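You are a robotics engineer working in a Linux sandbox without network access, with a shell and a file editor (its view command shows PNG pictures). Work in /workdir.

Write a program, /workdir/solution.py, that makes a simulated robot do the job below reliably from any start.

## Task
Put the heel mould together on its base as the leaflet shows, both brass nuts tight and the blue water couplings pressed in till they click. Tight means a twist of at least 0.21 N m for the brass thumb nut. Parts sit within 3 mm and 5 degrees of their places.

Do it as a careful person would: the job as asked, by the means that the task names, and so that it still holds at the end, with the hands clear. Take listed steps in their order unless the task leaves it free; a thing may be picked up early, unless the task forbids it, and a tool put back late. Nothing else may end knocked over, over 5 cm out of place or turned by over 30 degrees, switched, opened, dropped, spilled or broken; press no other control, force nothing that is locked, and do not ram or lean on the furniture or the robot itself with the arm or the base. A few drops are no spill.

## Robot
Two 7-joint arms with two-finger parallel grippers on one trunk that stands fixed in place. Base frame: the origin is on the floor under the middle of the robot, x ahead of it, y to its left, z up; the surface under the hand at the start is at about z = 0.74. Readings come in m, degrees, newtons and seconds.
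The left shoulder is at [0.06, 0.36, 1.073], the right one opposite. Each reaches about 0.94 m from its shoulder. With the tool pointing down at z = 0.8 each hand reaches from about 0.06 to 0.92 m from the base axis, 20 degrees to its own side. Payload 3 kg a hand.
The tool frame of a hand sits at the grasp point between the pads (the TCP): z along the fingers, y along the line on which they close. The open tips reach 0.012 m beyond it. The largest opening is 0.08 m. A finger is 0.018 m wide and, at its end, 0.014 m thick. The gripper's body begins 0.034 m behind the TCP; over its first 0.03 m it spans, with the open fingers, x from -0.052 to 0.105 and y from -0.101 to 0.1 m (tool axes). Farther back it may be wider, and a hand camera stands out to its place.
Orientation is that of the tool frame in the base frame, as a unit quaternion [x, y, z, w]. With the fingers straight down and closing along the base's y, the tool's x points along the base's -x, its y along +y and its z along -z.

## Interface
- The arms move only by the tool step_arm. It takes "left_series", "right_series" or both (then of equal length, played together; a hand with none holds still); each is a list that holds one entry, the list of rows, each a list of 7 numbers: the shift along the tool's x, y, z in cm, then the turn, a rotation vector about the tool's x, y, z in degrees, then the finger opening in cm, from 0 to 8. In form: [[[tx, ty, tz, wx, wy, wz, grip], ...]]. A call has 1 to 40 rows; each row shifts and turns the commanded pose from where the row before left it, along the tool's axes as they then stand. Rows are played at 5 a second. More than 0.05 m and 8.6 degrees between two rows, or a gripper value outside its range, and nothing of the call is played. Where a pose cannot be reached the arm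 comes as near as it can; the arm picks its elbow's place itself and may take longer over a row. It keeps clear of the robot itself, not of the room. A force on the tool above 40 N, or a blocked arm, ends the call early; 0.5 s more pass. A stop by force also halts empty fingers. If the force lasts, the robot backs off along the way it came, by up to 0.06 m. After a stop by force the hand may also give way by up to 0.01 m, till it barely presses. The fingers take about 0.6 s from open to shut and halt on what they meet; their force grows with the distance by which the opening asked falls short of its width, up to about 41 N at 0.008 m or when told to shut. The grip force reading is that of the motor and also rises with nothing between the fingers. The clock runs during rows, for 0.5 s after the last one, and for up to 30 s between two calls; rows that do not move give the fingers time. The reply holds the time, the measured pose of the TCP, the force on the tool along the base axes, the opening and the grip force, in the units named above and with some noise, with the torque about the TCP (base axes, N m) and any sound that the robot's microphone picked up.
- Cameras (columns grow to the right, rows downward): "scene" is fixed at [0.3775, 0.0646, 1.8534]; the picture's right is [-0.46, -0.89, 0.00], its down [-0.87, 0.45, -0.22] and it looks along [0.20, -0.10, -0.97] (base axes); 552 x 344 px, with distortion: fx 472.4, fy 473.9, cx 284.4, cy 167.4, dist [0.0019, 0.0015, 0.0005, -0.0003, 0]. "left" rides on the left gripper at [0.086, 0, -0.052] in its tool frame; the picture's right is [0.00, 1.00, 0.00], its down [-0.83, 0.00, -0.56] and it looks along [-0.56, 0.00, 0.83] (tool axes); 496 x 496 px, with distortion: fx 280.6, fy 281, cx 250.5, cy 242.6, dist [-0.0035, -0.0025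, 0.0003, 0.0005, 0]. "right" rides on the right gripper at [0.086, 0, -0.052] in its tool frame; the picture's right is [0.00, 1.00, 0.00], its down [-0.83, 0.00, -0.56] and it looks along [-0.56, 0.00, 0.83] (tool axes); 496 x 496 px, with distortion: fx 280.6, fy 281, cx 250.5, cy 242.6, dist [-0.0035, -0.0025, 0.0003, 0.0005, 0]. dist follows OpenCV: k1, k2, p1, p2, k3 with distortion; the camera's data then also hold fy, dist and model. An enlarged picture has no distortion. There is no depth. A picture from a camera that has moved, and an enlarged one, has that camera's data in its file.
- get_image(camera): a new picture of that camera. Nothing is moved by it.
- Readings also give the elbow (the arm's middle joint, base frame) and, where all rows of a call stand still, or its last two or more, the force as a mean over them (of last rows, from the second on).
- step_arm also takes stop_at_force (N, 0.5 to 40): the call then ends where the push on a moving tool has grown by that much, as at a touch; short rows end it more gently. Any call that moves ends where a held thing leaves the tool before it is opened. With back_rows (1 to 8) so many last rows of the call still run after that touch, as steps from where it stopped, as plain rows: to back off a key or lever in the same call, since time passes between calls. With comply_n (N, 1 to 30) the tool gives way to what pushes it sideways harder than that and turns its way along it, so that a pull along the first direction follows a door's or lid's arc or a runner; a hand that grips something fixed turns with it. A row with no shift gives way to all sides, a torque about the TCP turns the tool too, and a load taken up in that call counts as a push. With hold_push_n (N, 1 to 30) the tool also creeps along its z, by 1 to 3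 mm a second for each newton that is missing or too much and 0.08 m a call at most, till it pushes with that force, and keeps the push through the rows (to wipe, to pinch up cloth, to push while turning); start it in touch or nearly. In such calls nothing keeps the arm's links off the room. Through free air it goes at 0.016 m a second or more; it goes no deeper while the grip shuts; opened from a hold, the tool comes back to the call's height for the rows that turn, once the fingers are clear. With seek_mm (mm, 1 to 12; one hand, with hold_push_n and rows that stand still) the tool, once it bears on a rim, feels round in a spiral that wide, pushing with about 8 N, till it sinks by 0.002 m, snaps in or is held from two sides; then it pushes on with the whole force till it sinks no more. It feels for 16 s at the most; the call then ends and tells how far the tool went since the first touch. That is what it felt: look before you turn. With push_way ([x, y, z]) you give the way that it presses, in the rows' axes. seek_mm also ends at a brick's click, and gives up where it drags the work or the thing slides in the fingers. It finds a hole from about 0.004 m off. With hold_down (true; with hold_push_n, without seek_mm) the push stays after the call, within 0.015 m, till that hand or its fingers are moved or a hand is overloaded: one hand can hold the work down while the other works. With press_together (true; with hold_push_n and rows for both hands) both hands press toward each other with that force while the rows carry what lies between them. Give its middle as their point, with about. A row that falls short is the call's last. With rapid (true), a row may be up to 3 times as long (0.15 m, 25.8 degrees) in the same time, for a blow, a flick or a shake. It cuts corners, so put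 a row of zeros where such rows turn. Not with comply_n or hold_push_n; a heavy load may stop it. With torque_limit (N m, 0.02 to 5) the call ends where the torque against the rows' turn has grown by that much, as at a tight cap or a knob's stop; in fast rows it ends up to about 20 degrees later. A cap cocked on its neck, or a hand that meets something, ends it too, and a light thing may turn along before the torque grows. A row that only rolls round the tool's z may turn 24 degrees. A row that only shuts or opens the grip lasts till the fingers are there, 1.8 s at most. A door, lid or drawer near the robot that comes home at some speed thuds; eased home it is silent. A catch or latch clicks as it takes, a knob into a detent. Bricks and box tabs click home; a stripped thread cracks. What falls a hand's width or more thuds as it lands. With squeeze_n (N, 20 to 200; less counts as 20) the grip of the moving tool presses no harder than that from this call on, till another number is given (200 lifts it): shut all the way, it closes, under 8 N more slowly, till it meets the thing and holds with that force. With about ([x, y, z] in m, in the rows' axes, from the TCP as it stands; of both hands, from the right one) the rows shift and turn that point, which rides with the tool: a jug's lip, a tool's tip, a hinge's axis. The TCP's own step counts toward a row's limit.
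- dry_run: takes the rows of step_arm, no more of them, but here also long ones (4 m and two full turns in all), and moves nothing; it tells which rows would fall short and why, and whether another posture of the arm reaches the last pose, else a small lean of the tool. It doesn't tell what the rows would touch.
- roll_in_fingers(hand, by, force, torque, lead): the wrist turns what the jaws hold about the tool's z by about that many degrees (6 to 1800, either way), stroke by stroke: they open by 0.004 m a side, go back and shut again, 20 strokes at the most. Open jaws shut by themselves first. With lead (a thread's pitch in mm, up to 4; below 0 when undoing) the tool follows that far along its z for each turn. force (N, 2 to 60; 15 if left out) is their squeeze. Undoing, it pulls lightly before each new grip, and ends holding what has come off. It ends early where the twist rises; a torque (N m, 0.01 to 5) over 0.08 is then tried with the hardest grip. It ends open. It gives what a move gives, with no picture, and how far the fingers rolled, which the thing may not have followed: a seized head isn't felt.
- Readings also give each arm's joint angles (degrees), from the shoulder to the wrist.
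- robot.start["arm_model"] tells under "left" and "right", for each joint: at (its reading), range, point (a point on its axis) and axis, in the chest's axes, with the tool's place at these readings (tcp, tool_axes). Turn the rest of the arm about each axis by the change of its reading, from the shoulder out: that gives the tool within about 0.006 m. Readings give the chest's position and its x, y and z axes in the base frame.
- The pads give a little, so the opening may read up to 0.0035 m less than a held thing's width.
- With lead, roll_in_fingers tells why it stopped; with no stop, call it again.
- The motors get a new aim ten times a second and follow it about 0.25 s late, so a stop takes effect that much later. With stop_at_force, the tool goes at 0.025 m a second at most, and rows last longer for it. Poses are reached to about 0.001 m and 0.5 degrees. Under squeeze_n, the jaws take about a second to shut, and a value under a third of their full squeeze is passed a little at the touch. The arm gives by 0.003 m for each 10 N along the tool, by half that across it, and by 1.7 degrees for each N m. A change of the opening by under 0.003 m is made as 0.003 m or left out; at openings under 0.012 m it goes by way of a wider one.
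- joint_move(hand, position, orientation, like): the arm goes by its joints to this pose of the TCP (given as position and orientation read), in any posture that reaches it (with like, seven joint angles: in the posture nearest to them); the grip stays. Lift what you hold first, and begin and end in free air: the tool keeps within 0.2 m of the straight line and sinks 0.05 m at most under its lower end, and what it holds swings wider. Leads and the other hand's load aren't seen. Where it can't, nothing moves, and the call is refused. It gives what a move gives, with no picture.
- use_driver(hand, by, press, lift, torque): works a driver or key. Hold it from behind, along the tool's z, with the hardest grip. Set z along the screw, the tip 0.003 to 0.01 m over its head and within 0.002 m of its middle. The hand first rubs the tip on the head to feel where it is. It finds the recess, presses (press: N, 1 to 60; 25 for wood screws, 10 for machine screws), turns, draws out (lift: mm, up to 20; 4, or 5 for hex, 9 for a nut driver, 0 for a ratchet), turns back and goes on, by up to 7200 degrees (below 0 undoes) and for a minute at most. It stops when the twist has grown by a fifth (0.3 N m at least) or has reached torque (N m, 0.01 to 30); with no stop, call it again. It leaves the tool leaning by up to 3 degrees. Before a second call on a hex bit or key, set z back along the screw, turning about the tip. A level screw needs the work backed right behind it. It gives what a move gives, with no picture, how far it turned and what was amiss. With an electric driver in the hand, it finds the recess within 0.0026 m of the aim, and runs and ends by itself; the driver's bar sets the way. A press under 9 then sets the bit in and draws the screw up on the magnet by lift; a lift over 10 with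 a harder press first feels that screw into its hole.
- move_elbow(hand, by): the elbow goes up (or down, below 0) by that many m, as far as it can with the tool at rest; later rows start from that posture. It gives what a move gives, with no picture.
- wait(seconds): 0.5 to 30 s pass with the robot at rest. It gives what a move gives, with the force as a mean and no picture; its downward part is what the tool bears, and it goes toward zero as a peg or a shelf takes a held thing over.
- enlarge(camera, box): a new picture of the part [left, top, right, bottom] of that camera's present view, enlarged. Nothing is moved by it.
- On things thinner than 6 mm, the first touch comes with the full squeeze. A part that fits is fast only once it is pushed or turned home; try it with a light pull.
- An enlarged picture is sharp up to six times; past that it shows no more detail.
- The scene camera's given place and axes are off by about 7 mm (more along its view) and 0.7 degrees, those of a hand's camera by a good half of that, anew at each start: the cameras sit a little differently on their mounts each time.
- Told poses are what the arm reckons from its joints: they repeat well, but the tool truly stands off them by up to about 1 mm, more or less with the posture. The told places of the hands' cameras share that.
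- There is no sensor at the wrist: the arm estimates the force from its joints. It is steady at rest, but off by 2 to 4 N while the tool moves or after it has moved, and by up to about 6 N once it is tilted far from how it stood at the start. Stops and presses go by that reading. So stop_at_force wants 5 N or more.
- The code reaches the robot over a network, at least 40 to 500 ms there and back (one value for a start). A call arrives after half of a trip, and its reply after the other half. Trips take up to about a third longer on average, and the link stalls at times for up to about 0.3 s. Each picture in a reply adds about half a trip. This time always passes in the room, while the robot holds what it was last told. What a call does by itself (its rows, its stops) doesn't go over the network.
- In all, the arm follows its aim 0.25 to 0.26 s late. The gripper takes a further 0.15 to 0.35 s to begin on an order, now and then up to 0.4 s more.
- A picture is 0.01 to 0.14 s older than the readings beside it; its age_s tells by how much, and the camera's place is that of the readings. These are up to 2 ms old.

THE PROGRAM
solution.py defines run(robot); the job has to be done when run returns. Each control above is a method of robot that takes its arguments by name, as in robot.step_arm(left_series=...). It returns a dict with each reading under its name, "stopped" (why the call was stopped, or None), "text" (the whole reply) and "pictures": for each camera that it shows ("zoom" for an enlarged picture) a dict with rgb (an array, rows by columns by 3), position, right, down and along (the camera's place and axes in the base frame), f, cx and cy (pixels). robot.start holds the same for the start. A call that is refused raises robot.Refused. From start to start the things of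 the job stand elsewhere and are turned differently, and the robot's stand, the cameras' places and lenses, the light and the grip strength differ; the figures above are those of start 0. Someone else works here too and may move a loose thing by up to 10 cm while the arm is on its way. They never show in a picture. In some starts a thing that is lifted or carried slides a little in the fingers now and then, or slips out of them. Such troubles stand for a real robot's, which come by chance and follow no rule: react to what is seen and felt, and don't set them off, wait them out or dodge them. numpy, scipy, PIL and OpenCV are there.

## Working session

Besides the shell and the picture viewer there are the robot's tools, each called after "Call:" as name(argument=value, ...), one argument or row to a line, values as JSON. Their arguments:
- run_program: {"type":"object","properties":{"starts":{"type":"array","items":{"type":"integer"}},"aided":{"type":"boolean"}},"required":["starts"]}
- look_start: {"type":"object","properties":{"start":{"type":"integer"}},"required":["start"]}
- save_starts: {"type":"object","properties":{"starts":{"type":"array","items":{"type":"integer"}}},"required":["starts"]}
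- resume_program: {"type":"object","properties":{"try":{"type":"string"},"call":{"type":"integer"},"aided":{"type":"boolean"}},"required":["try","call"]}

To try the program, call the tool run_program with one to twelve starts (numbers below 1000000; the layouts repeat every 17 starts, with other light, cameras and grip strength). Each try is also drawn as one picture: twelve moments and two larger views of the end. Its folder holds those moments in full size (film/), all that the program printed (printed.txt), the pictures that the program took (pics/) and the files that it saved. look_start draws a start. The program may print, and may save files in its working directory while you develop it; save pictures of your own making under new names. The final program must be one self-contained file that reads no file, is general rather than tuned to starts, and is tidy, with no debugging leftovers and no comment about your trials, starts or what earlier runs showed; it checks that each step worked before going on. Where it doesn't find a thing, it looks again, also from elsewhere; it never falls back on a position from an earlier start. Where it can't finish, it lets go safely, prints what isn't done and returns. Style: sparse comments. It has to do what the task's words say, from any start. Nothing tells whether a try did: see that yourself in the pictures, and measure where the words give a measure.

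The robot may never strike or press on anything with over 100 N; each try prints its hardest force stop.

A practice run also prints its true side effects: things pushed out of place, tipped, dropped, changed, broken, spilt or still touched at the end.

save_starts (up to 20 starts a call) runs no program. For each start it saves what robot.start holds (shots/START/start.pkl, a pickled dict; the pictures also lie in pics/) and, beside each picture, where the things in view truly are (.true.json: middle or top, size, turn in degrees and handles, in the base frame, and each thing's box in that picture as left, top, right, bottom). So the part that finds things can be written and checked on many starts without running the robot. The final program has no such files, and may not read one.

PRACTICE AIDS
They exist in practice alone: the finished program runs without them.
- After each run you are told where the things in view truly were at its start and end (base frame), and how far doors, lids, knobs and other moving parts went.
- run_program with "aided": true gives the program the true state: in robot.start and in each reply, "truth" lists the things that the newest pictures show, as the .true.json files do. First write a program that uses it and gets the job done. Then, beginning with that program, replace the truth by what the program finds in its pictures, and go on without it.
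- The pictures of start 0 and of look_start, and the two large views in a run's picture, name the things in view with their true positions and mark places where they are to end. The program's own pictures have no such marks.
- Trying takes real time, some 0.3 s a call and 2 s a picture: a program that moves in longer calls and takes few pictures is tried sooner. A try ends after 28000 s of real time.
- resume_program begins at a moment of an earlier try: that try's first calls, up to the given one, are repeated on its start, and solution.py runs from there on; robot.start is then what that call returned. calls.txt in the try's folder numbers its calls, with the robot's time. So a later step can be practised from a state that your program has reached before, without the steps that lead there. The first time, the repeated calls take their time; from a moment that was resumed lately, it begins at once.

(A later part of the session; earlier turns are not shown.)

```bash
cd /workdir && wc src/*.py && cat src/a_geom.py src/a_note.py
```

```text
   232   1188   9402 src/a_geom.py
    47    218   3405 src/a_note.py
   116   1045   7217 src/b_parts.py
   177    953   8177 src/c_arm.py
   270   1948  14810 src/d_sight.py
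   317   2198  17930 src/e_bench.py
   284   2301  17331 src/f_plan.py
   364   2265  20053 src/g_work.py
   233   1172  11286 src/h_job.py
  2040  13288 109611 total
"""Assembles the two-cavity heel mould. Parts are found by fitting edge models to the hand cameras' pictures."""
import collections
import contextlib
import functools
import itertools

import cv2
import numpy as np
from scipy.optimize import least_squares
from scipy.spatial import ConvexHull
from scipy.spatial.transform import Rotation

MM = 1e-3
X, Y, Z = np.eye(3)
MAT, GREY, DARK, BRASS, COPPER, BLUE, WOOD = range(7)


def unit(v):
    v = np.asarray(v, float)
    return v / np.maximum(np.linalg.norm(v, axis=-1, keepdims=True), 1e-12)


def turn(axis, degrees):
    return Rotation.from_rotvec(unit(axis) * np.radians(degrees)).as_matrix()


def rotvec(R):
    return Rotation.from_matrix(R).as_rotvec()


def angle(a, b):
    return float(np.degrees(np.arccos(np.clip(unit(a) @ unit(b), -1, 1))))


def heading(v):
    return float(np.degrees(np.arctan2(v[1], v[0])))


def level(degrees):
    return np.array([np.cos(np.radians(degrees)), np.sin(np.radians(degrees)), 0.0])


def wrap(degrees):
    return (degrees + 180) % 360 - 180


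def grid(*ticks):
    return np.stack(np.meshgrid(*ticks, indexing='ij'), -1).reshape(-1, len(ticks)).astype(float)


def corners(lo, hi):
    return grid(*zip(lo, hi))


def circle(r, z, at, n):
    t = np.arange(n) * 2 * np.pi / n
    return np.c_[at[0] + r * np.cos(t), at[1] + r * np.sin(t), 0 * t + z]


def ramp(x, zero, one):
    return np.clip((x - zero) / (one - zero), 0, 1)


def swing(a, b):
    """The shortest rotation that takes direction a to b."""
    axis = np.cross(a, b)
    if np.linalg.norm(axis) < 1e-9:
        axis = np.cross(a, X if abs(unit(a)[0]) < 0.9 else Y)
    return turn(axis, angle(a, b))


class Pose:
    def __init__(self, R=None, p=(0, 0, 0)):
        self.R = np.eye(3) if R is None else np.asarray(R, float)
        self.p = np.array(p, float)

    def __matmul__(self, other):
        return Pose(self.R @ other.R, self.R @ other.p + self.p)

    def __call__(self, points):
        return np.asarray(points, float) @ self.R.T + self.p

    def inv(self):
        return Pose(self.R.T, -self.R.T @ self.p)

    def local(self, points):
        return (np.asarray(points, float) - self.p) @ self.R

    def shifted(self, d):
        return Pose(self.R, self.p + d)

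    def turned(self, R, pivot):
        return Pose(R @ self.R, pivot + R @ (self.p - pivot))

    def twisted(self, twist, pivot):
        return self.turned(Rotation.from_rotvec(twist[3:]).as_matrix(), pivot).shifted(twist[:3])


class Shape:
    """Solids, surface points and visible edges of a thing; given in mm, kept in m."""

    def __init__(self, name='', pitch=2.5):
        self.name, self.pitch = name, pitch
        self.boxes, self.lathes, self.bores, self.tubes, self.pieces = [], [], [], [], []
        self.points, self.tangents, self.skin, self.normals = np.zeros((4, 0, 3))
        self.stuff = np.zeros(0, int)

    def spread(self, length, least=2):
        n = max(least, int(round(length / self.pitch)))
        return (np.arange(n) + 0.5) / n

    def edge(self, points, tangents):
        self.points = np.vstack([self.points, points * MM])
        self.tangents = np.vstack([self.tangents, np.broadcast_to(tangents, points.shape)])
        return self

    def line(self, a, b):
        d = np.subtract(b, a)
        return self.edge(a + np.outer(self.spread(np.linalg.norm(d)), d), unit(d))

    def ring(self, r, z, at=(0, 0), arc=(0, 360)):
        t = np.radians(arc[0] + self.spread(r * np.radians(arc[1] - arc[0]), 10) * (arc[1] - arc[0]))
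        return self.edge(np.c_[at[0] + r * np.cos(t), at[1] + r * np.sin(t), 0 * t + z], np.c_[-np.sin(t), np.cos(t), 0 * t])

    def frame(self, x, y, z):
        for s in (-1, 1):
            self.line((-x, s * y, z), (x, s * y, z)).line((s * x, -y, z), (s * x, y, z))
        return self

    def posts(self, x, y, z0, z1):
        for s, t in itertools.product((-1, 1), repeat=2):
            self.line((s * x, t * y, z0), (s * x, t * y, z1))
        return self

    def coat(self, points, normals, stuff):
        self.skin = np.vstack([self.skin, points * MM])
        self.normals = np.vstack([self.normals, np.broadcast_to(normals, points.shape)])
        self.stuff = np.r_[self.stuff, np.full(len(points), stuff)]
        return self

    def box(self, a, b, stuff=GREY):
        lo, hi = np.minimum(a, b), np.maximum(a, b)
        self.boxes.append((lo * MM, hi * MM))
        self.pieces.append(corners(lo, hi) * MM)
        for axis, (end, sign) in itertools.product(range(3), ((lo, -1), (hi, 1))):
            ticks = [[end[i]] if i == axis else lo[i] + self.spread(hi[i] - lo[i]) * (hi[i] - lo[i]) for i in range(3)]
            self.coat(grid(*ticks), sign * np.eye(3)[axis], stuff)
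        return self

    def lathe(self, profile, stuff, at=(0, 0), rings=(), tubes=()):
        """A turned body from (radius, height) pairs; rings and tubes index its visible rims and flanks."""
        r, z = np.array(profile, float).T
        self.lathes.append((np.array(at) * MM, r * MM, z * MM))
        self.pieces.append(np.vstack([circle(a * 1.01, b, at, 16) for a, b in profile]) * MM)
        closed = np.vstack([(0, z[0]), profile, (0, z[-1])])
        for a, b in zip(closed, closed[1:]):
            out, up = unit((b[1] - a[1], a[0] - b[0]))
            for radius, height in a + np.outer(self.spread(np.linalg.norm(b - a), 1), b - a):
                n = 4 * len(self.spread(radius * np.pi / 2))
                self.coat(circle(radius, height, at, n), circle(out, up, (0, 0), n), stuff)
        for i in rings:
            self.ring(r[i], z[i], at)
        self.tubes += [(np.array(at) * MM, r[i] * MM, (z[i] + self.spread(z[i + 1] - z[i]) * (z[i + 1] - z[i])) * MM)
                       for i in tubes]
        return self

    def bore(self, profile, at=(0, 0)):
        r, z = np.array(profile, float).T
        self.bores.append((np.array(at) * MM, r * MM, z * MM))
        return self

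    def done(self, rests=(0,), period=0):
        """rests: the tilts in which it can lie; period: the turn about z that leaves it unchanged, 0 if any does."""
        outer = self.inside(self.skin - 0.2 * MM * self.normals) & ~self.inside(self.skin + 0.2 * MM * self.normals)
        order = np.random.default_rng(0).permutation(np.flatnonzero(outer))
        self.skin, self.normals, self.stuff = self.skin[order], self.normals[order], self.stuff[order]
        self.hull = np.vstack(self.pieces)
        self.middle = (self.hull.min(0) + self.hull.max(0)) / 2
        self.radius = np.linalg.norm(self.hull - self.middle, axis=1).max()
        self.rests = [turn(Y, rest) if np.isscalar(rest) else rest for rest in rests]
        self.tilts = ([turn(axis, degrees) @ rest for rest in self.rests for axis in (X, Y) for degrees in (-36, -22, -10, 10, 22, 36)]
                      if period else [turn(Y, degrees) for degrees in np.arange(10, 175, np.degrees(8 * MM / self.radius))])
        self.period, self.play = period, (10 if period else 5) * MM
        bulk = self.middle + grid(*[np.linspace(-0.48, 0.48, 20)] * 3) * np.ptp(self.hull, axis=0)
        self.centre = bulk[self.inside(bulk)].mean(0) * (period == 360, 0, 1)
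        return self

    def inside(self, p, skin=0.0):
        def within(at, r, z, s):
            near = (p[..., 2] > z[0] + s) & (p[..., 2] < z[-1] - s) & (np.abs(p[..., 1] - at[1]) < r.max() - s)
            q = p[near]
            near[near] = np.hypot(q[:, 0] - at[0], q[:, 1] - at[1]) < np.interp(q[:, 2], z, r) - s
            return near
        hit = np.zeros(p.shape[:-1], bool)
        for lo, hi in self.boxes:
            hit |= ((p > lo + skin) & (p < hi - skin)).all(-1)
        for body in self.lathes:
            hit |= within(*body, skin)
        for body in self.bores:
            hit &= ~within(*body, -skin)
        return hit

    def outline(self, eye):
        """Edge points and their tangents, with the flanks of round bodies as seen from the eye."""
        points, tangents = [self.points], [self.tangents]
        for at, r, z in self.tubes:
            d = eye[:2] - at
            if np.linalg.norm(d) > 2 * r:
                for a in np.arctan2(d[1], d[0]) + np.array([-1, 1]) * np.arccos(r / np.linalg.norm(d)):
                    points.append(np.c_[0 * z + at[0] + r * np.cos(a), 0 * z + at[1] + r * np.sin(a), z])
                    tangents.append(np.outer(0 * z + 1, Z))
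        return np.vstack(points), np.vstack(tangents)

    def resting(self, R, spot, floor):
        """The pose with this attitude, the middle over the spot and the lowest point on the floor."""
        middle = R @ self.middle
        return Pose(R, (spot[0] - middle[0], spot[1] - middle[1], floor - (self.hull @ R[2]).min()))

    def copies(self, pose):
        """The poses in which it looks the same."""
        return [pose @ Pose(turn(Z, degrees)) for degrees in range(0, 360, self.period or 15)]

    def nearest(self, pose, like):
        """Of those, the one closest to another."""
        if not self.period:
            return Pose(swing(like.R[:, 2], pose.R[:, 2]) @ like.R, pose.p)
        return max(self.copies(pose), key=lambda copy: np.trace(copy.R.T @ like.R))

    def apart(self, a, b):
        """How far two poses differ, in mm and degrees."""
        a = self.nearest(a, b)
        return np.linalg.norm(a(self.middle) - b(self.middle)) / MM, np.degrees(np.linalg.norm(rotvec(a.R @ b.R.T)))


import pickle, time
import builtins, os
def print(*words,file=None,**kw):
    if file or os.getcwd()=='/workdir': return builtins.print(*words,file=file,**kw)
    with open('log.txt','a') as f: builtins.print(*words,file=f,**kw)
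    if words and str(words[0]).startswith(('Giving','Not done','The mould')): builtins.print(*words,**kw)
def note(*words):
    print(*[np.round(w, 2) if isinstance(w, (float, np.floating)) else w for w in words])
CAP=[2800]; CALLS=[0]; SHOTS=[0]; T0=time.time()
def note_view(arm):
    with open('views.txt','a') as f: print(arm.side,arm.width,arm.state['clock'],file=f)
def note_arm(arm):
    arm.posture(*stacked([arm.pose]))
    with open('arm.txt','a') as f: builtins.print(arm.side,*arm.pose.p.round(3),*rotvec(arm.pose.R).round(3),*np.round(np.ravel(arm.dbg),3),*arm.read('joint angles'),*arm.read('elbow'),file=f)
def desc(T):
    yaw=heading(T.R[:,1])-90; return f'yaw {wrap(yaw):.0f} lean {np.degrees(np.arcsin(T.R[2,0])):.0f} z {(T.p[2]-TABLE)*1e3:.1f}'
def rgb_of(view): return np.clip(np.exp(view.log/View.LOG)-14,0,255)
def shot(view,things,name):
    im=cv2.resize((255*(rgb_of(view)/255.)**0.75).astype(np.uint8),None,fx=2,fy=2)
    for sh,T in things:
        for s in sights(sh,T,[view],Relief.BARE):
            P=T(s.points); t=s.tangents@T.R.T*sh.pitch*MM*.3
            for a,b in zip(view.pixel(P-t),view.pixel(P+t)):
                cv2.line(im,tuple((((a+.5)*2-.5)*16).astype(int).tolist()),tuple((((b+.5)*2-.5)*16).astype(int).tolist()),(255,0,0),1,cv2.LINE_AA,4)
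    SHOTS[0]+=1; cv2.imwrite(f's{SHOTS[0]:03d}_{name}.jpg',im[::-1,::-1,::-1]); print(f'  s{SHOTS[0]:03d}',end='')
def checkpoint(job):
    SLOTS=[s for step in STEPS for s in step]; W=job.bench; st=job.arms[0].state
    name=f"ck_{st['clock']:.1f}.pkl"
    pickle.dump(dict(things=[(t.shape.name,t.pose.R,t.pose.p,SLOTS.index(t.slot) if t.slot else None,{k:v for k,v in t.__dict__.items() if k not in ('shape','pose','slot')}) for t in W.things],
        clutter=(W.clutter[::2,::2]/MM).round().astype(np.uint8),top=np.packbits(W.top),leads=W.leads,
        arms=[(a.mount.R,a.mount.p,a.lens.R,a.lens.p,a.grip,a.aim.R,a.aim.p,a.cast) for a in job.arms],
        state={k:v for k,v in st.items() if k!='pictures'},pictures={k:{q:(w if q!='rgb' else w.shape) for q,w in v.items()} for k,v in st['pictures'].items()}),open(name,'wb'))
    print('CK',name,'real',round(time.time()-T0))
    if st['clock']>CAP[0]: raise SystemExit('dev time cap')
def restore(robot,path):
    c=pickle.load(open('/workdir/runs/'+path,'rb')); SLOTS=[s for step in STEPS for s in step]
    SH={s.name:s for s in (BASE,PLATE,CAVITY,PIN,LOCK,SEAT,PILLAR,NUT,SPRUE,COUPLING,RACK,LEAFLET)}
    class R: pass
    r=R(); r.start=dict(c['state'],pictures={k:dict(v,rgb=np.zeros(v['rgb'],np.uint8)) for k,v in c['pictures'].items()}); job=Job(r); W=job.bench
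    for a,(mR,mp,lR,lp,g,aR,ap,*cast) in zip(job.arms,c['arms']): a.cast=cast[0] if cast else (0,0); a.robot,a.mount,a.lens,a.grip,a.aim=robot,Pose(mR,mp),Pose(lR,lp),g,Pose(aR,ap)
    for n,Rm,p,s,more in c['things']:
        t=W.add(SH[n],Pose(Rm,p)); t.slot=SLOTS[s] if s is not None else None; t.__dict__.update(more)
    W.base=W.things[0]; W.leads=c['leads']; W.top=np.unpackbits(c['top'])[:W.top.size].reshape(W.top.shape)
    W.clutter=cv2.resize(c['clutter'].astype(np.float32)*MM,Relief.SIZE[::-1],interpolation=cv2.INTER_NEAREST)
    return job
```

```bash
cd /workdir && cat src/b_parts.py src/c_arm.py
```

```text
TABLE = 0.74
HOLE_Y, PORT_Y, BUSH_Y, STUD_Y = 32.4, 64, 96, 128
PLATE_Z = 83.6
SIDES = (turn(Y, 90), turn(Y, -90), turn(X, 90), turn(X, -90))


def make_base():
    s = Shape('base', 4).box((-45, -150, 0), (45, 150, 20), DARK).frame(45, 150, 20).box((-28, -3, 20), (28, 3, 32.4), DARK)
    for k in (-1, 1):
        s.box((k * 27.4, -82, 20), (k * 35.4, 82, 32.4), DARK).box((-28, k * 76, 20), (28, k * 82, 32.4), DARK)
        for x, z in ((27.4, 20), (28.9, 32.4), (33.9, 32.4)):
            s.line((k * x, -72, z), (k * x, 72, z))
        s.ring(8.25, 20, (0, k * HOLE_Y)).bore([(8.25, 6), (8.25, 20.5)], (0, k * HOLE_Y))
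        s.lathe([(12, 20), (12, 32.5)], BRASS, (0, k * BUSH_Y), (1,), (0,)).ring(8.05, 32.5, (0, k * BUSH_Y))
        s.bore([(7.2, 6), (7.2, 31.2), (8.2, 32.8)], (0, k * BUSH_Y))
        s.lathe([(9, 20), (9, PLATE_Z)], GREY, (0, k * STUD_Y), (1,), (0,))
        s.lathe([(4, PLATE_Z), (4, 110), (3, 111.6)], GREY, (0, k * STUD_Y), (2,), (0,))
        s.ring(4.9, 21.2, (-33, k * 138)).ring(4.9, 21.2, (33, k * 138))
    return s.done(period=180)


def make_plate():
    s = Shape('cover plate', 4).box((-26, -143, 0), (26, 143, 12)).frame(26, 143, 12).frame(26, 143, 0)
    for k in (-1, 1):
        for y, r in ((HOLE_Y, 5.75), (BUSH_Y, 7.3), (STUD_Y, 4.7)):
            s.ring(r, 12, (0, k * y)).bore([(r, -1), (r, 13)], (0, k * y))
        s.lathe([(8.8, 12), (8.8, 16)], BLUE, (0, k * PORT_Y), (0, 1)).ring(4.8, 16, (0, k * PORT_Y))
        s.bore([(4.05, -1), (4.05, 15), (4.9, 16.3)], (0, k * PORT_Y))
    return s.done(period=180)


def make_cavity():
    """The open face is toward +x."""
    s = Shape('cavity block').box((-14.5, -27, 0), (14.5, 27, 52)).posts(14.5, 27, 0, 52)
    s.bore([(8.5, -1), (8.5, 10), (5, 11), (6, 20), (21.5, 46), (21.5, 53)], (14.5, 0))
    for z, r, depth in ((0, 8.5, 10), (52, 21.5, 46)):
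        s.line((-14.5, -27, z), (-14.5, 27, z)).ring(r, z, (14.5, 0), (90, 270))
        for k in (-1, 1):
            s.line((-14.5, k * 27, z), (14.5, k * 27, z)).line((14.5, k * 27, z), (14.5, k * r, z))
            s.line((14.5, k * r, z), (14.5, k * r, depth))
    return s.done((0, 180, *SIDES), 360)


def make_leaflet():
    """The foot edge lies along y; the sheet leans back toward +x."""
    s, up = Shape('leaflet', 8), turn(Y, -58) @ X
    s.line((0, -210, 2), (0, 210, 2)).coat(np.array([up * t + Y * y for t, y in grid((4, 12), range(-205, 206, 10))]), Z, GREY)
    for k in (-1, 1):
        s.line(k * 210 * Y, k * 210 * Y + 150 * up)
    for t in range(0, 310, 3):
        s.boxes.append((np.array([t * up[0], -211, 0]) * MM, np.array([(t + 3) * up[0] + 1, 211, (t + 3) * up[2]]) * MM))
    s.pieces = [corners(*box) for box in s.boxes] + [corners((0.16, -0.211, 0), (0.2, 0.211, 0.26))]
    s.hull, s.middle, s.radius, s.boxes = np.vstack(s.pieces), np.zeros(3), 0.25, []
    return s


BASE, PLATE, CAVITY, LEAFLET = make_base(), make_plate(), make_cavity(), make_leaflet()
RACK = (Shape('rack', 4).box((-22, -82, 0), (22, 82, 26), WOOD).frame(22, 82, 26).frame(22, 82, 0)
        .bore([(7.6, 4), (7.6, 27)], (0, -60)).bore([(7.6, 4), (7.6, 27)], (0, 60)).bore([(6, 4), (6, 27)]).done(period=180))
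PIN = (Shape('core pin', 2).lathe([(7, 0), (7.9, 1.5), (7.9, 23.6), (7, 24.6)], DARK, rings=(1, 2, 3), tubes=(1,))
       .lathe([(1.8, 24.6), (1.8, 35), (1, 36)], GREY, tubes=(0,)).done((0, 90)))
LOCK = (Shape('locking block').box((-7, -27, 4), (7, 27, 41.5), BRASS).frame(7, 27, 4).frame(7, 27, 41.5).posts(7, 27, 4, 41.5)
        .box((-5, -25, 0), (5, 25, 4), BRASS).frame(5, 25, 0).box((-6.5, -26.5, 41.5), (6.5, 26.5, 42), BRASS).frame(6.5, 26.5, 42)
        .done((0, 180, SIDES[0], SIDES[2]), 180))
SEAT = (Shape('seat core').lathe([(19, 0), (21, 2), (21, 5.4)], DARK, rings=(0,))
        .lathe([(24, 5.4), (24, 15.5), (23.1, 16.5)], DARK, rings=(0, 1, 2), tubes=(0,))
        .ring(7.5, 16.5).ring(6.5, 0).bore([(6.5, -1), (6.5, 15.5), (7.7, 16.8)]).done((0, 180, 90)))
PILLAR = Shape('guide pillar').lathe([(5, 0), (7, 3), (7, 93), (5, 96)], GREY, rings=(0, 3), tubes=(1,)).done((90, 0))
NUT = (Shape('thumb nut', 2).lathe([(8.8, 0), (8.8, 7.8)], BRASS, rings=(0,), tubes=(0,))
       .lathe([(15.2, 7.8), (15.2, 17.8), (14, 19)], BRASS, rings=(0, 1, 2), tubes=(0,))
       .ring(5.1, 19).ring(5.1, 0).bore([(5.1, -1), (5.1, 20)]).done((0, 180, 90, 50.5)))
SPRUE = (Shape('sprue bush', 2).lathe([(4, 0), (5.15, 2), (5.15, 20.2)], COPPER, rings=(0,), tubes=(1,))
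         .lathe([(11, 20.2), (11, 32.2), (10, 33.4)], COPPER, rings=(0, 1, 2), tubes=(0,))
         .ring(2.9, 33.4).bore([(2.9, 25), (2.9, 34)]).done((0, 180, 90, 72)))
COUPLING = (Shape('water coupling', 2).lathe([(2.9, 0), (3.85, 1.4), (3.85, 11)], BRASS, rings=(0, 2), tubes=(1,))
            .lathe([(8.5, 11), (8.5, 27.1), (6.8, 29)], BLUE, rings=(0, 1, 2), tubes=(0,))
            .lathe([(4.4, 29), (4.4, 33.5), (3.4, 35)], BRASS, rings=(0, 2), tubes=(0,)).done((90, 0, 180)))


def hand_pieces(opening):
    """Convex pieces of the gripper in its own frame: four of the fingers, then body, sensor box, camera and wrist."""
    w, pieces = opening / MM / 2, []
    for k in (-1, 1):
        knuckle = corners((-9.3, k * (w + 6), -6), (9.3, k * (w + 14.5), -5))
        pieces.append(np.vstack([knuckle, corners((-8.8, k * w, -5.5), (8.8, k * (w + 13), 12))]))
        pieces.append(np.vstack([knuckle, corners((-10.5, k * (w + 11), -35), (10.5, k * (w + 26.5), -24))]))
    pieces += [corners((-22, -104, -100), (22, 104, -32.5)), corners((-54, -19.5, -85), (-20, 19.5, -42.5)),
               corners((-13, -13, -27), (13, 13, -1)) @ turn(Y, -34.2).T + (86, 0, -52),
               np.vstack([corners((80, -7, -77), (84, 7, -64)), corners((20, -7, -102), (24, 7, -89))]),
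               corners((-35, -112, -140), (35, 112, -100)),
               np.vstack([circle(52, z, (0, 0), 12) for z in (-102, -260)])]
    return [piece * MM for piece in pieces]


class Slot:
    """A part's place on its host. entry: the height over it from which the part is guided;
    aside: how far outward it comes down; shorts: the heights over it at which it may be let go;
    tight: the height below which it has to be pressed or screwed."""

    def __init__(self, shape, host, y, z, entry, yaw=0, aside=0, shorts=(0,), tight=0):
        self.shape, self.host, self.entry, self.shorts, self.tight = shape, host, entry * MM, shorts, tight * MM
        self.local, self.aside = Pose(turn(Z, np.sign(y) * yaw), (0, y * MM, z * MM)), np.sign(y) * aside * MM * Y
        self.name = shape.name if y == 0 else f'{shape.name} at {y:+.0f} mm'


def pair(shape, host, y, *sizes, **more):
    return [Slot(shape, host, k * y, *sizes, **more) for k in (1, -1)]


STEPS = [pair(PIN, BASE, HOLE_Y, 6, 14, shorts=(0, 3, 6)),
         pair(CAVITY, BASE, HOLE_Y - 14.5, 20, 22, 90), pair(CAVITY, BASE, HOLE_Y + 14.5, 20, 52, -90, 2),
         pair(LOCK, BASE, 68.8, 20, 52, 90, 2), pair(SEAT, BASE, HOLE_Y, 66.6, 5.4),
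         pair(PILLAR, BASE, BUSH_Y, 6, 26.5), [Slot(PLATE, BASE, 0, PLATE_Z, 28)], pair(NUT, PLATE, STUD_Y, 12, 16, tight=11.5),
         pair(SPRUE, PLATE, HOLE_Y, -8.2, 20.2, shorts=(0, 4, 8), tight=16.5), pair(COUPLING, PLATE, PORT_Y, 5, 11, shorts=(0, 4), tight=8)]


DOWN = np.diag([-1.0, 1.0, -1.0])
OPEN = 0.08


class Trouble(Exception):
    """A step did not go as planned."""


class Mishap(Trouble):
    """A part slipped or was moved, through no fault of the plan."""


class Halt(Exception):
    """The job cannot go on."""


def attitude(yaw, lean=0.0):
    """Fingers down, the camera toward the robot at yaw 0; a lean over 0 lifts the camera's side."""
    return turn(Z, yaw) @ turn(Y, lean) @ DOWN


class Arm:
    def __init__(self, robot, state, side):
        self.robot, self.state, self.side = robot, state, side
        model = state['arm_model'][side]
        self.shoulder = np.add(state['chest position'], model['point'][0])
        sense = -np.sign(np.dot(model['axis'][6], model['tool_axes'][2]))
        self.rolls = np.sort(sense * np.array(model['range'][6]))
        self.grip, self.aim, self.snaps = OPEN, self.pose, 0
        picture = state['pictures'][side]
        camera = np.transpose([picture['right'], picture['down'], picture['along']])
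        self.lens = self.pose.inv() @ Pose(Rotation.from_matrix(camera).as_matrix(), picture['position'])
        self.mount, self.cast = Pose(), colour_cast(picture['rgb'])

    def read(self, name):
        return np.array(self.state[f'{self.side}_{name}'], float)

    @property
    def pose(self):
        return Pose(Rotation.from_quat(self.read('orientation')).as_matrix(), self.read('position'))

    def call(self, control, **arguments):
        try:
            reply = getattr(self.robot, control)(**arguments)
        except self.robot.Refused as refusal:
            raise Trouble(f'the robot refused: {refusal}')
        self.state.update({k: v for k, v in reply.items() if k != 'pictures'})
        if 'heard' in reply['text']: note('  HEARD', self.heard, self.state['clock'])
        self.snaps += any(sound in reply['text'] for sound in ('snap', 'click'))
        return reply

    def act(self, control, **arguments):
        """A control that moves the hand by itself."""
        reply = self.call(control, hand=self.side, **arguments)
        self.aim = self.pose
        return reply

    def split(self, pose):
        """The tool's tilt and its yaw, counted the way round that the last joint allows."""
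        tilt = swing(-Z, pose.R[:, 2])
        middle = heading(pose.p - self.shoulder) + self.rolls.mean()
        return rotvec(tilt), middle + wrap(heading(-tilt.T @ pose.R[:, 0]) - middle)

    def posture(self, R, p):
        """For many tool poses: how awkward each is (inf if out of reach), and points in the wrist and forearm."""
        z = R[..., 2]
        wrist = flange = p - 0.207 * z - self.shoulder
        for _ in range(6):
            span = np.linalg.norm(wrist, axis=1, keepdims=True)
            out = wrist / span
            up = unit(Z - out * out[:, 2:])
            drop = np.arccos(np.clip((0.3928 ** 2 + span ** 2 - 0.3266 ** 2) / (2 * 0.3928 * span), -1, 1)) + np.radians(12.1)
            forearm = out * np.cos(drop) - up * np.sin(drop)
            back = unit(z * (forearm * z).sum(1, keepdims=True) - forearm)
            wrist = 0.3 * wrist + 0.7 * (flange + 0.088 * back)
        span = np.linalg.norm(wrist, axis=1)
        bend = np.degrees(np.arccos(np.clip((forearm * z).sum(1), -1, 1)))
        roll = np.degrees(np.arctan2((R[..., 1] * back).sum(1), (R[..., 0] * back).sum(1)))
        roll = np.abs(wrap(roll - self.rolls.mean())) - np.ptp(self.rolls) / 2
        near = np.linalg.norm((p - self.shoulder)[:, :2], axis=1)
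        cost = 1.5 * ramp(span, 0.68, 0.716) + ramp(span, 0.36, 0.27) + ramp(bend, 30, 12) + 1.5 * ramp(roll, -40, -12) + \
            ramp(near, 0.42, 0.3) + 2 * ramp(-p[:, 1] * np.sign(self.shoulder[1]), 0, 0.3)
        cost[(span > 0.716) | (span < 0.27) | (bend < 12) | (bend > 150) | (roll > -12) | (near < 0.3)] = np.inf
        self.dbg = span, bend, roll
        bulge = unit(np.cross(z, forearm)) * np.sign(self.shoulder[1])
        return cost, self.shoulder + np.stack([wrist - a * forearm + b * bulge for a in (0, 0.08, 0.16) for b in (0, 0.075)], 1)

    def between(self, a, b, step=0.04, bend=8.0):
        (tilt_a, yaw_a), (tilt_b, yaw_b) = self.split(a), self.split(b)
        tilting, yawing = np.degrees(np.linalg.norm(tilt_b - tilt_a)), abs(yaw_b - yaw_a)
        turning = np.sqrt(tilting ** 2 + yawing ** 2 + tilting * yawing * max(map(np.linalg.norm, (tilt_a, tilt_b))))
        n = int(np.ceil(max(np.linalg.norm(b.p - a.p) / step, turning / bend, 1)))
        return [Pose(Rotation.from_rotvec(tilt_a + t * (tilt_b - tilt_a)).as_matrix() @ attitude(yaw_a + t * (yaw_b - yaw_a)),
                     a.p + t * (b.p - a.p)) for t in np.arange(1, n + 1) / n]

    def rows(self, stops, step=0.04, bend=8.0):
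        rows, at = [], self.aim
        for stop in stops:
            for pose in self.between(at, stop, step, bend):
                move, at = at.inv() @ pose, pose
                rows.append([*(move.p * 100), *np.degrees(rotvec(move.R)), self.grip * 100])
        return np.array(rows).tolist()

    def play(self, rows, end, **options):
        """Rows start from the commanded pose, which is not told: it is reckoned, and drawn toward the readings."""
        for i in range(0, len(rows), 40):
            reply = self.call('step_arm', **{self.side + '_series': [rows[i:i + 40]]}, **options)
            if reply['stopped']:
                break
        miss = np.r_[self.pose.p - end.p, rotvec(self.pose.R @ end.R.T)]
        lost = reply['stopped'] or 'hold_push_n' in options or np.linalg.norm(miss[:3]) > 6 * MM
        self.aim = self.pose if lost else end.twisted(0.25 * miss, end.p)
        return reply

    def look(self, point, span):
        """An enlarged picture about the point, that wide there."""
        picture = self.state['pictures'][self.side]
        q = (self.pose @ self.lens @ self.mount).local(point)
        size = np.array(picture['rgb'].shape[1::-1]) - 1
        half = np.clip(span / 2 * picture['f'] / q[2], size.min() / 12 + 1, size.min() / 2)
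        middle = np.clip(np.array([picture['cx'], picture['cy']]) + picture['f'] * q[:2] / q[2], half, size - half)
        return self.view(*(middle - half), *(middle + half))

    def view(self, *box):
        note_view(self)
        return View(self.robot.enlarge(camera=self.side, box=[int(v) for v in box])['pictures']['zoom'], self)

    def aiming(self, point, distance, R):
        """The tool pose in which the camera looks straight at the point."""
        return Pose(R, point - R @ self.lens(distance * Z))

    def go(self, *stops, step=0.04, **options):
        return self.play(self.rows(stops, step), stops[-1], **options)

    def can(self, *stops):
        """Whether the robot says that it reaches all of these in turn."""
        try:
            reply = self.robot.dry_run(**{self.side + '_series': [self.rows(stops, 0.25, 40)]})
        except self.robot.Refused as refusal:
            note('  dry refused', refusal)
            return False
        if 'fall short' in reply['text']:
            note('  dry', reply['text'][:200])
        return 'fall short' not in reply['text']

    def stay(self, n=2, **options):
        return self.go(*[self.aim] * n, **options)

    def open(self, width):
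        self.grip = float(np.clip(width, 0, OPEN))
        self.stay(4)

    def press(self, force, rows=10, **options):
        """Pushes straight down, however the tool leans."""
        return self.stay(rows, hold_push_n=force, push_way=(-self.aim.R[2]).tolist(), **options)

    @property
    def heard(self):
        return ' | '.join(l for l in self.state['text'].split('\n') if not l.startswith(('left_', 'right_', 'chest', 'clock', 'stopped', 'left ', 'right ')))

    @property
    def width(self):
        return float(self.read('gripper_width'))

    @property
    def home(self):
        k = np.sign(self.shoulder[1])
        return Pose(attitude(k * 20), (0.45, k * 0.5, TABLE + 0.38))

    @property
    def is_home(self):
        return np.linalg.norm(self.pose.p - self.home.p) < 0.02

    def effort(self, pose):
        return np.linalg.norm(pose.p - self.pose.p) + abs(self.split(pose)[1] - self.split(self.pose)[1]) / 300
```

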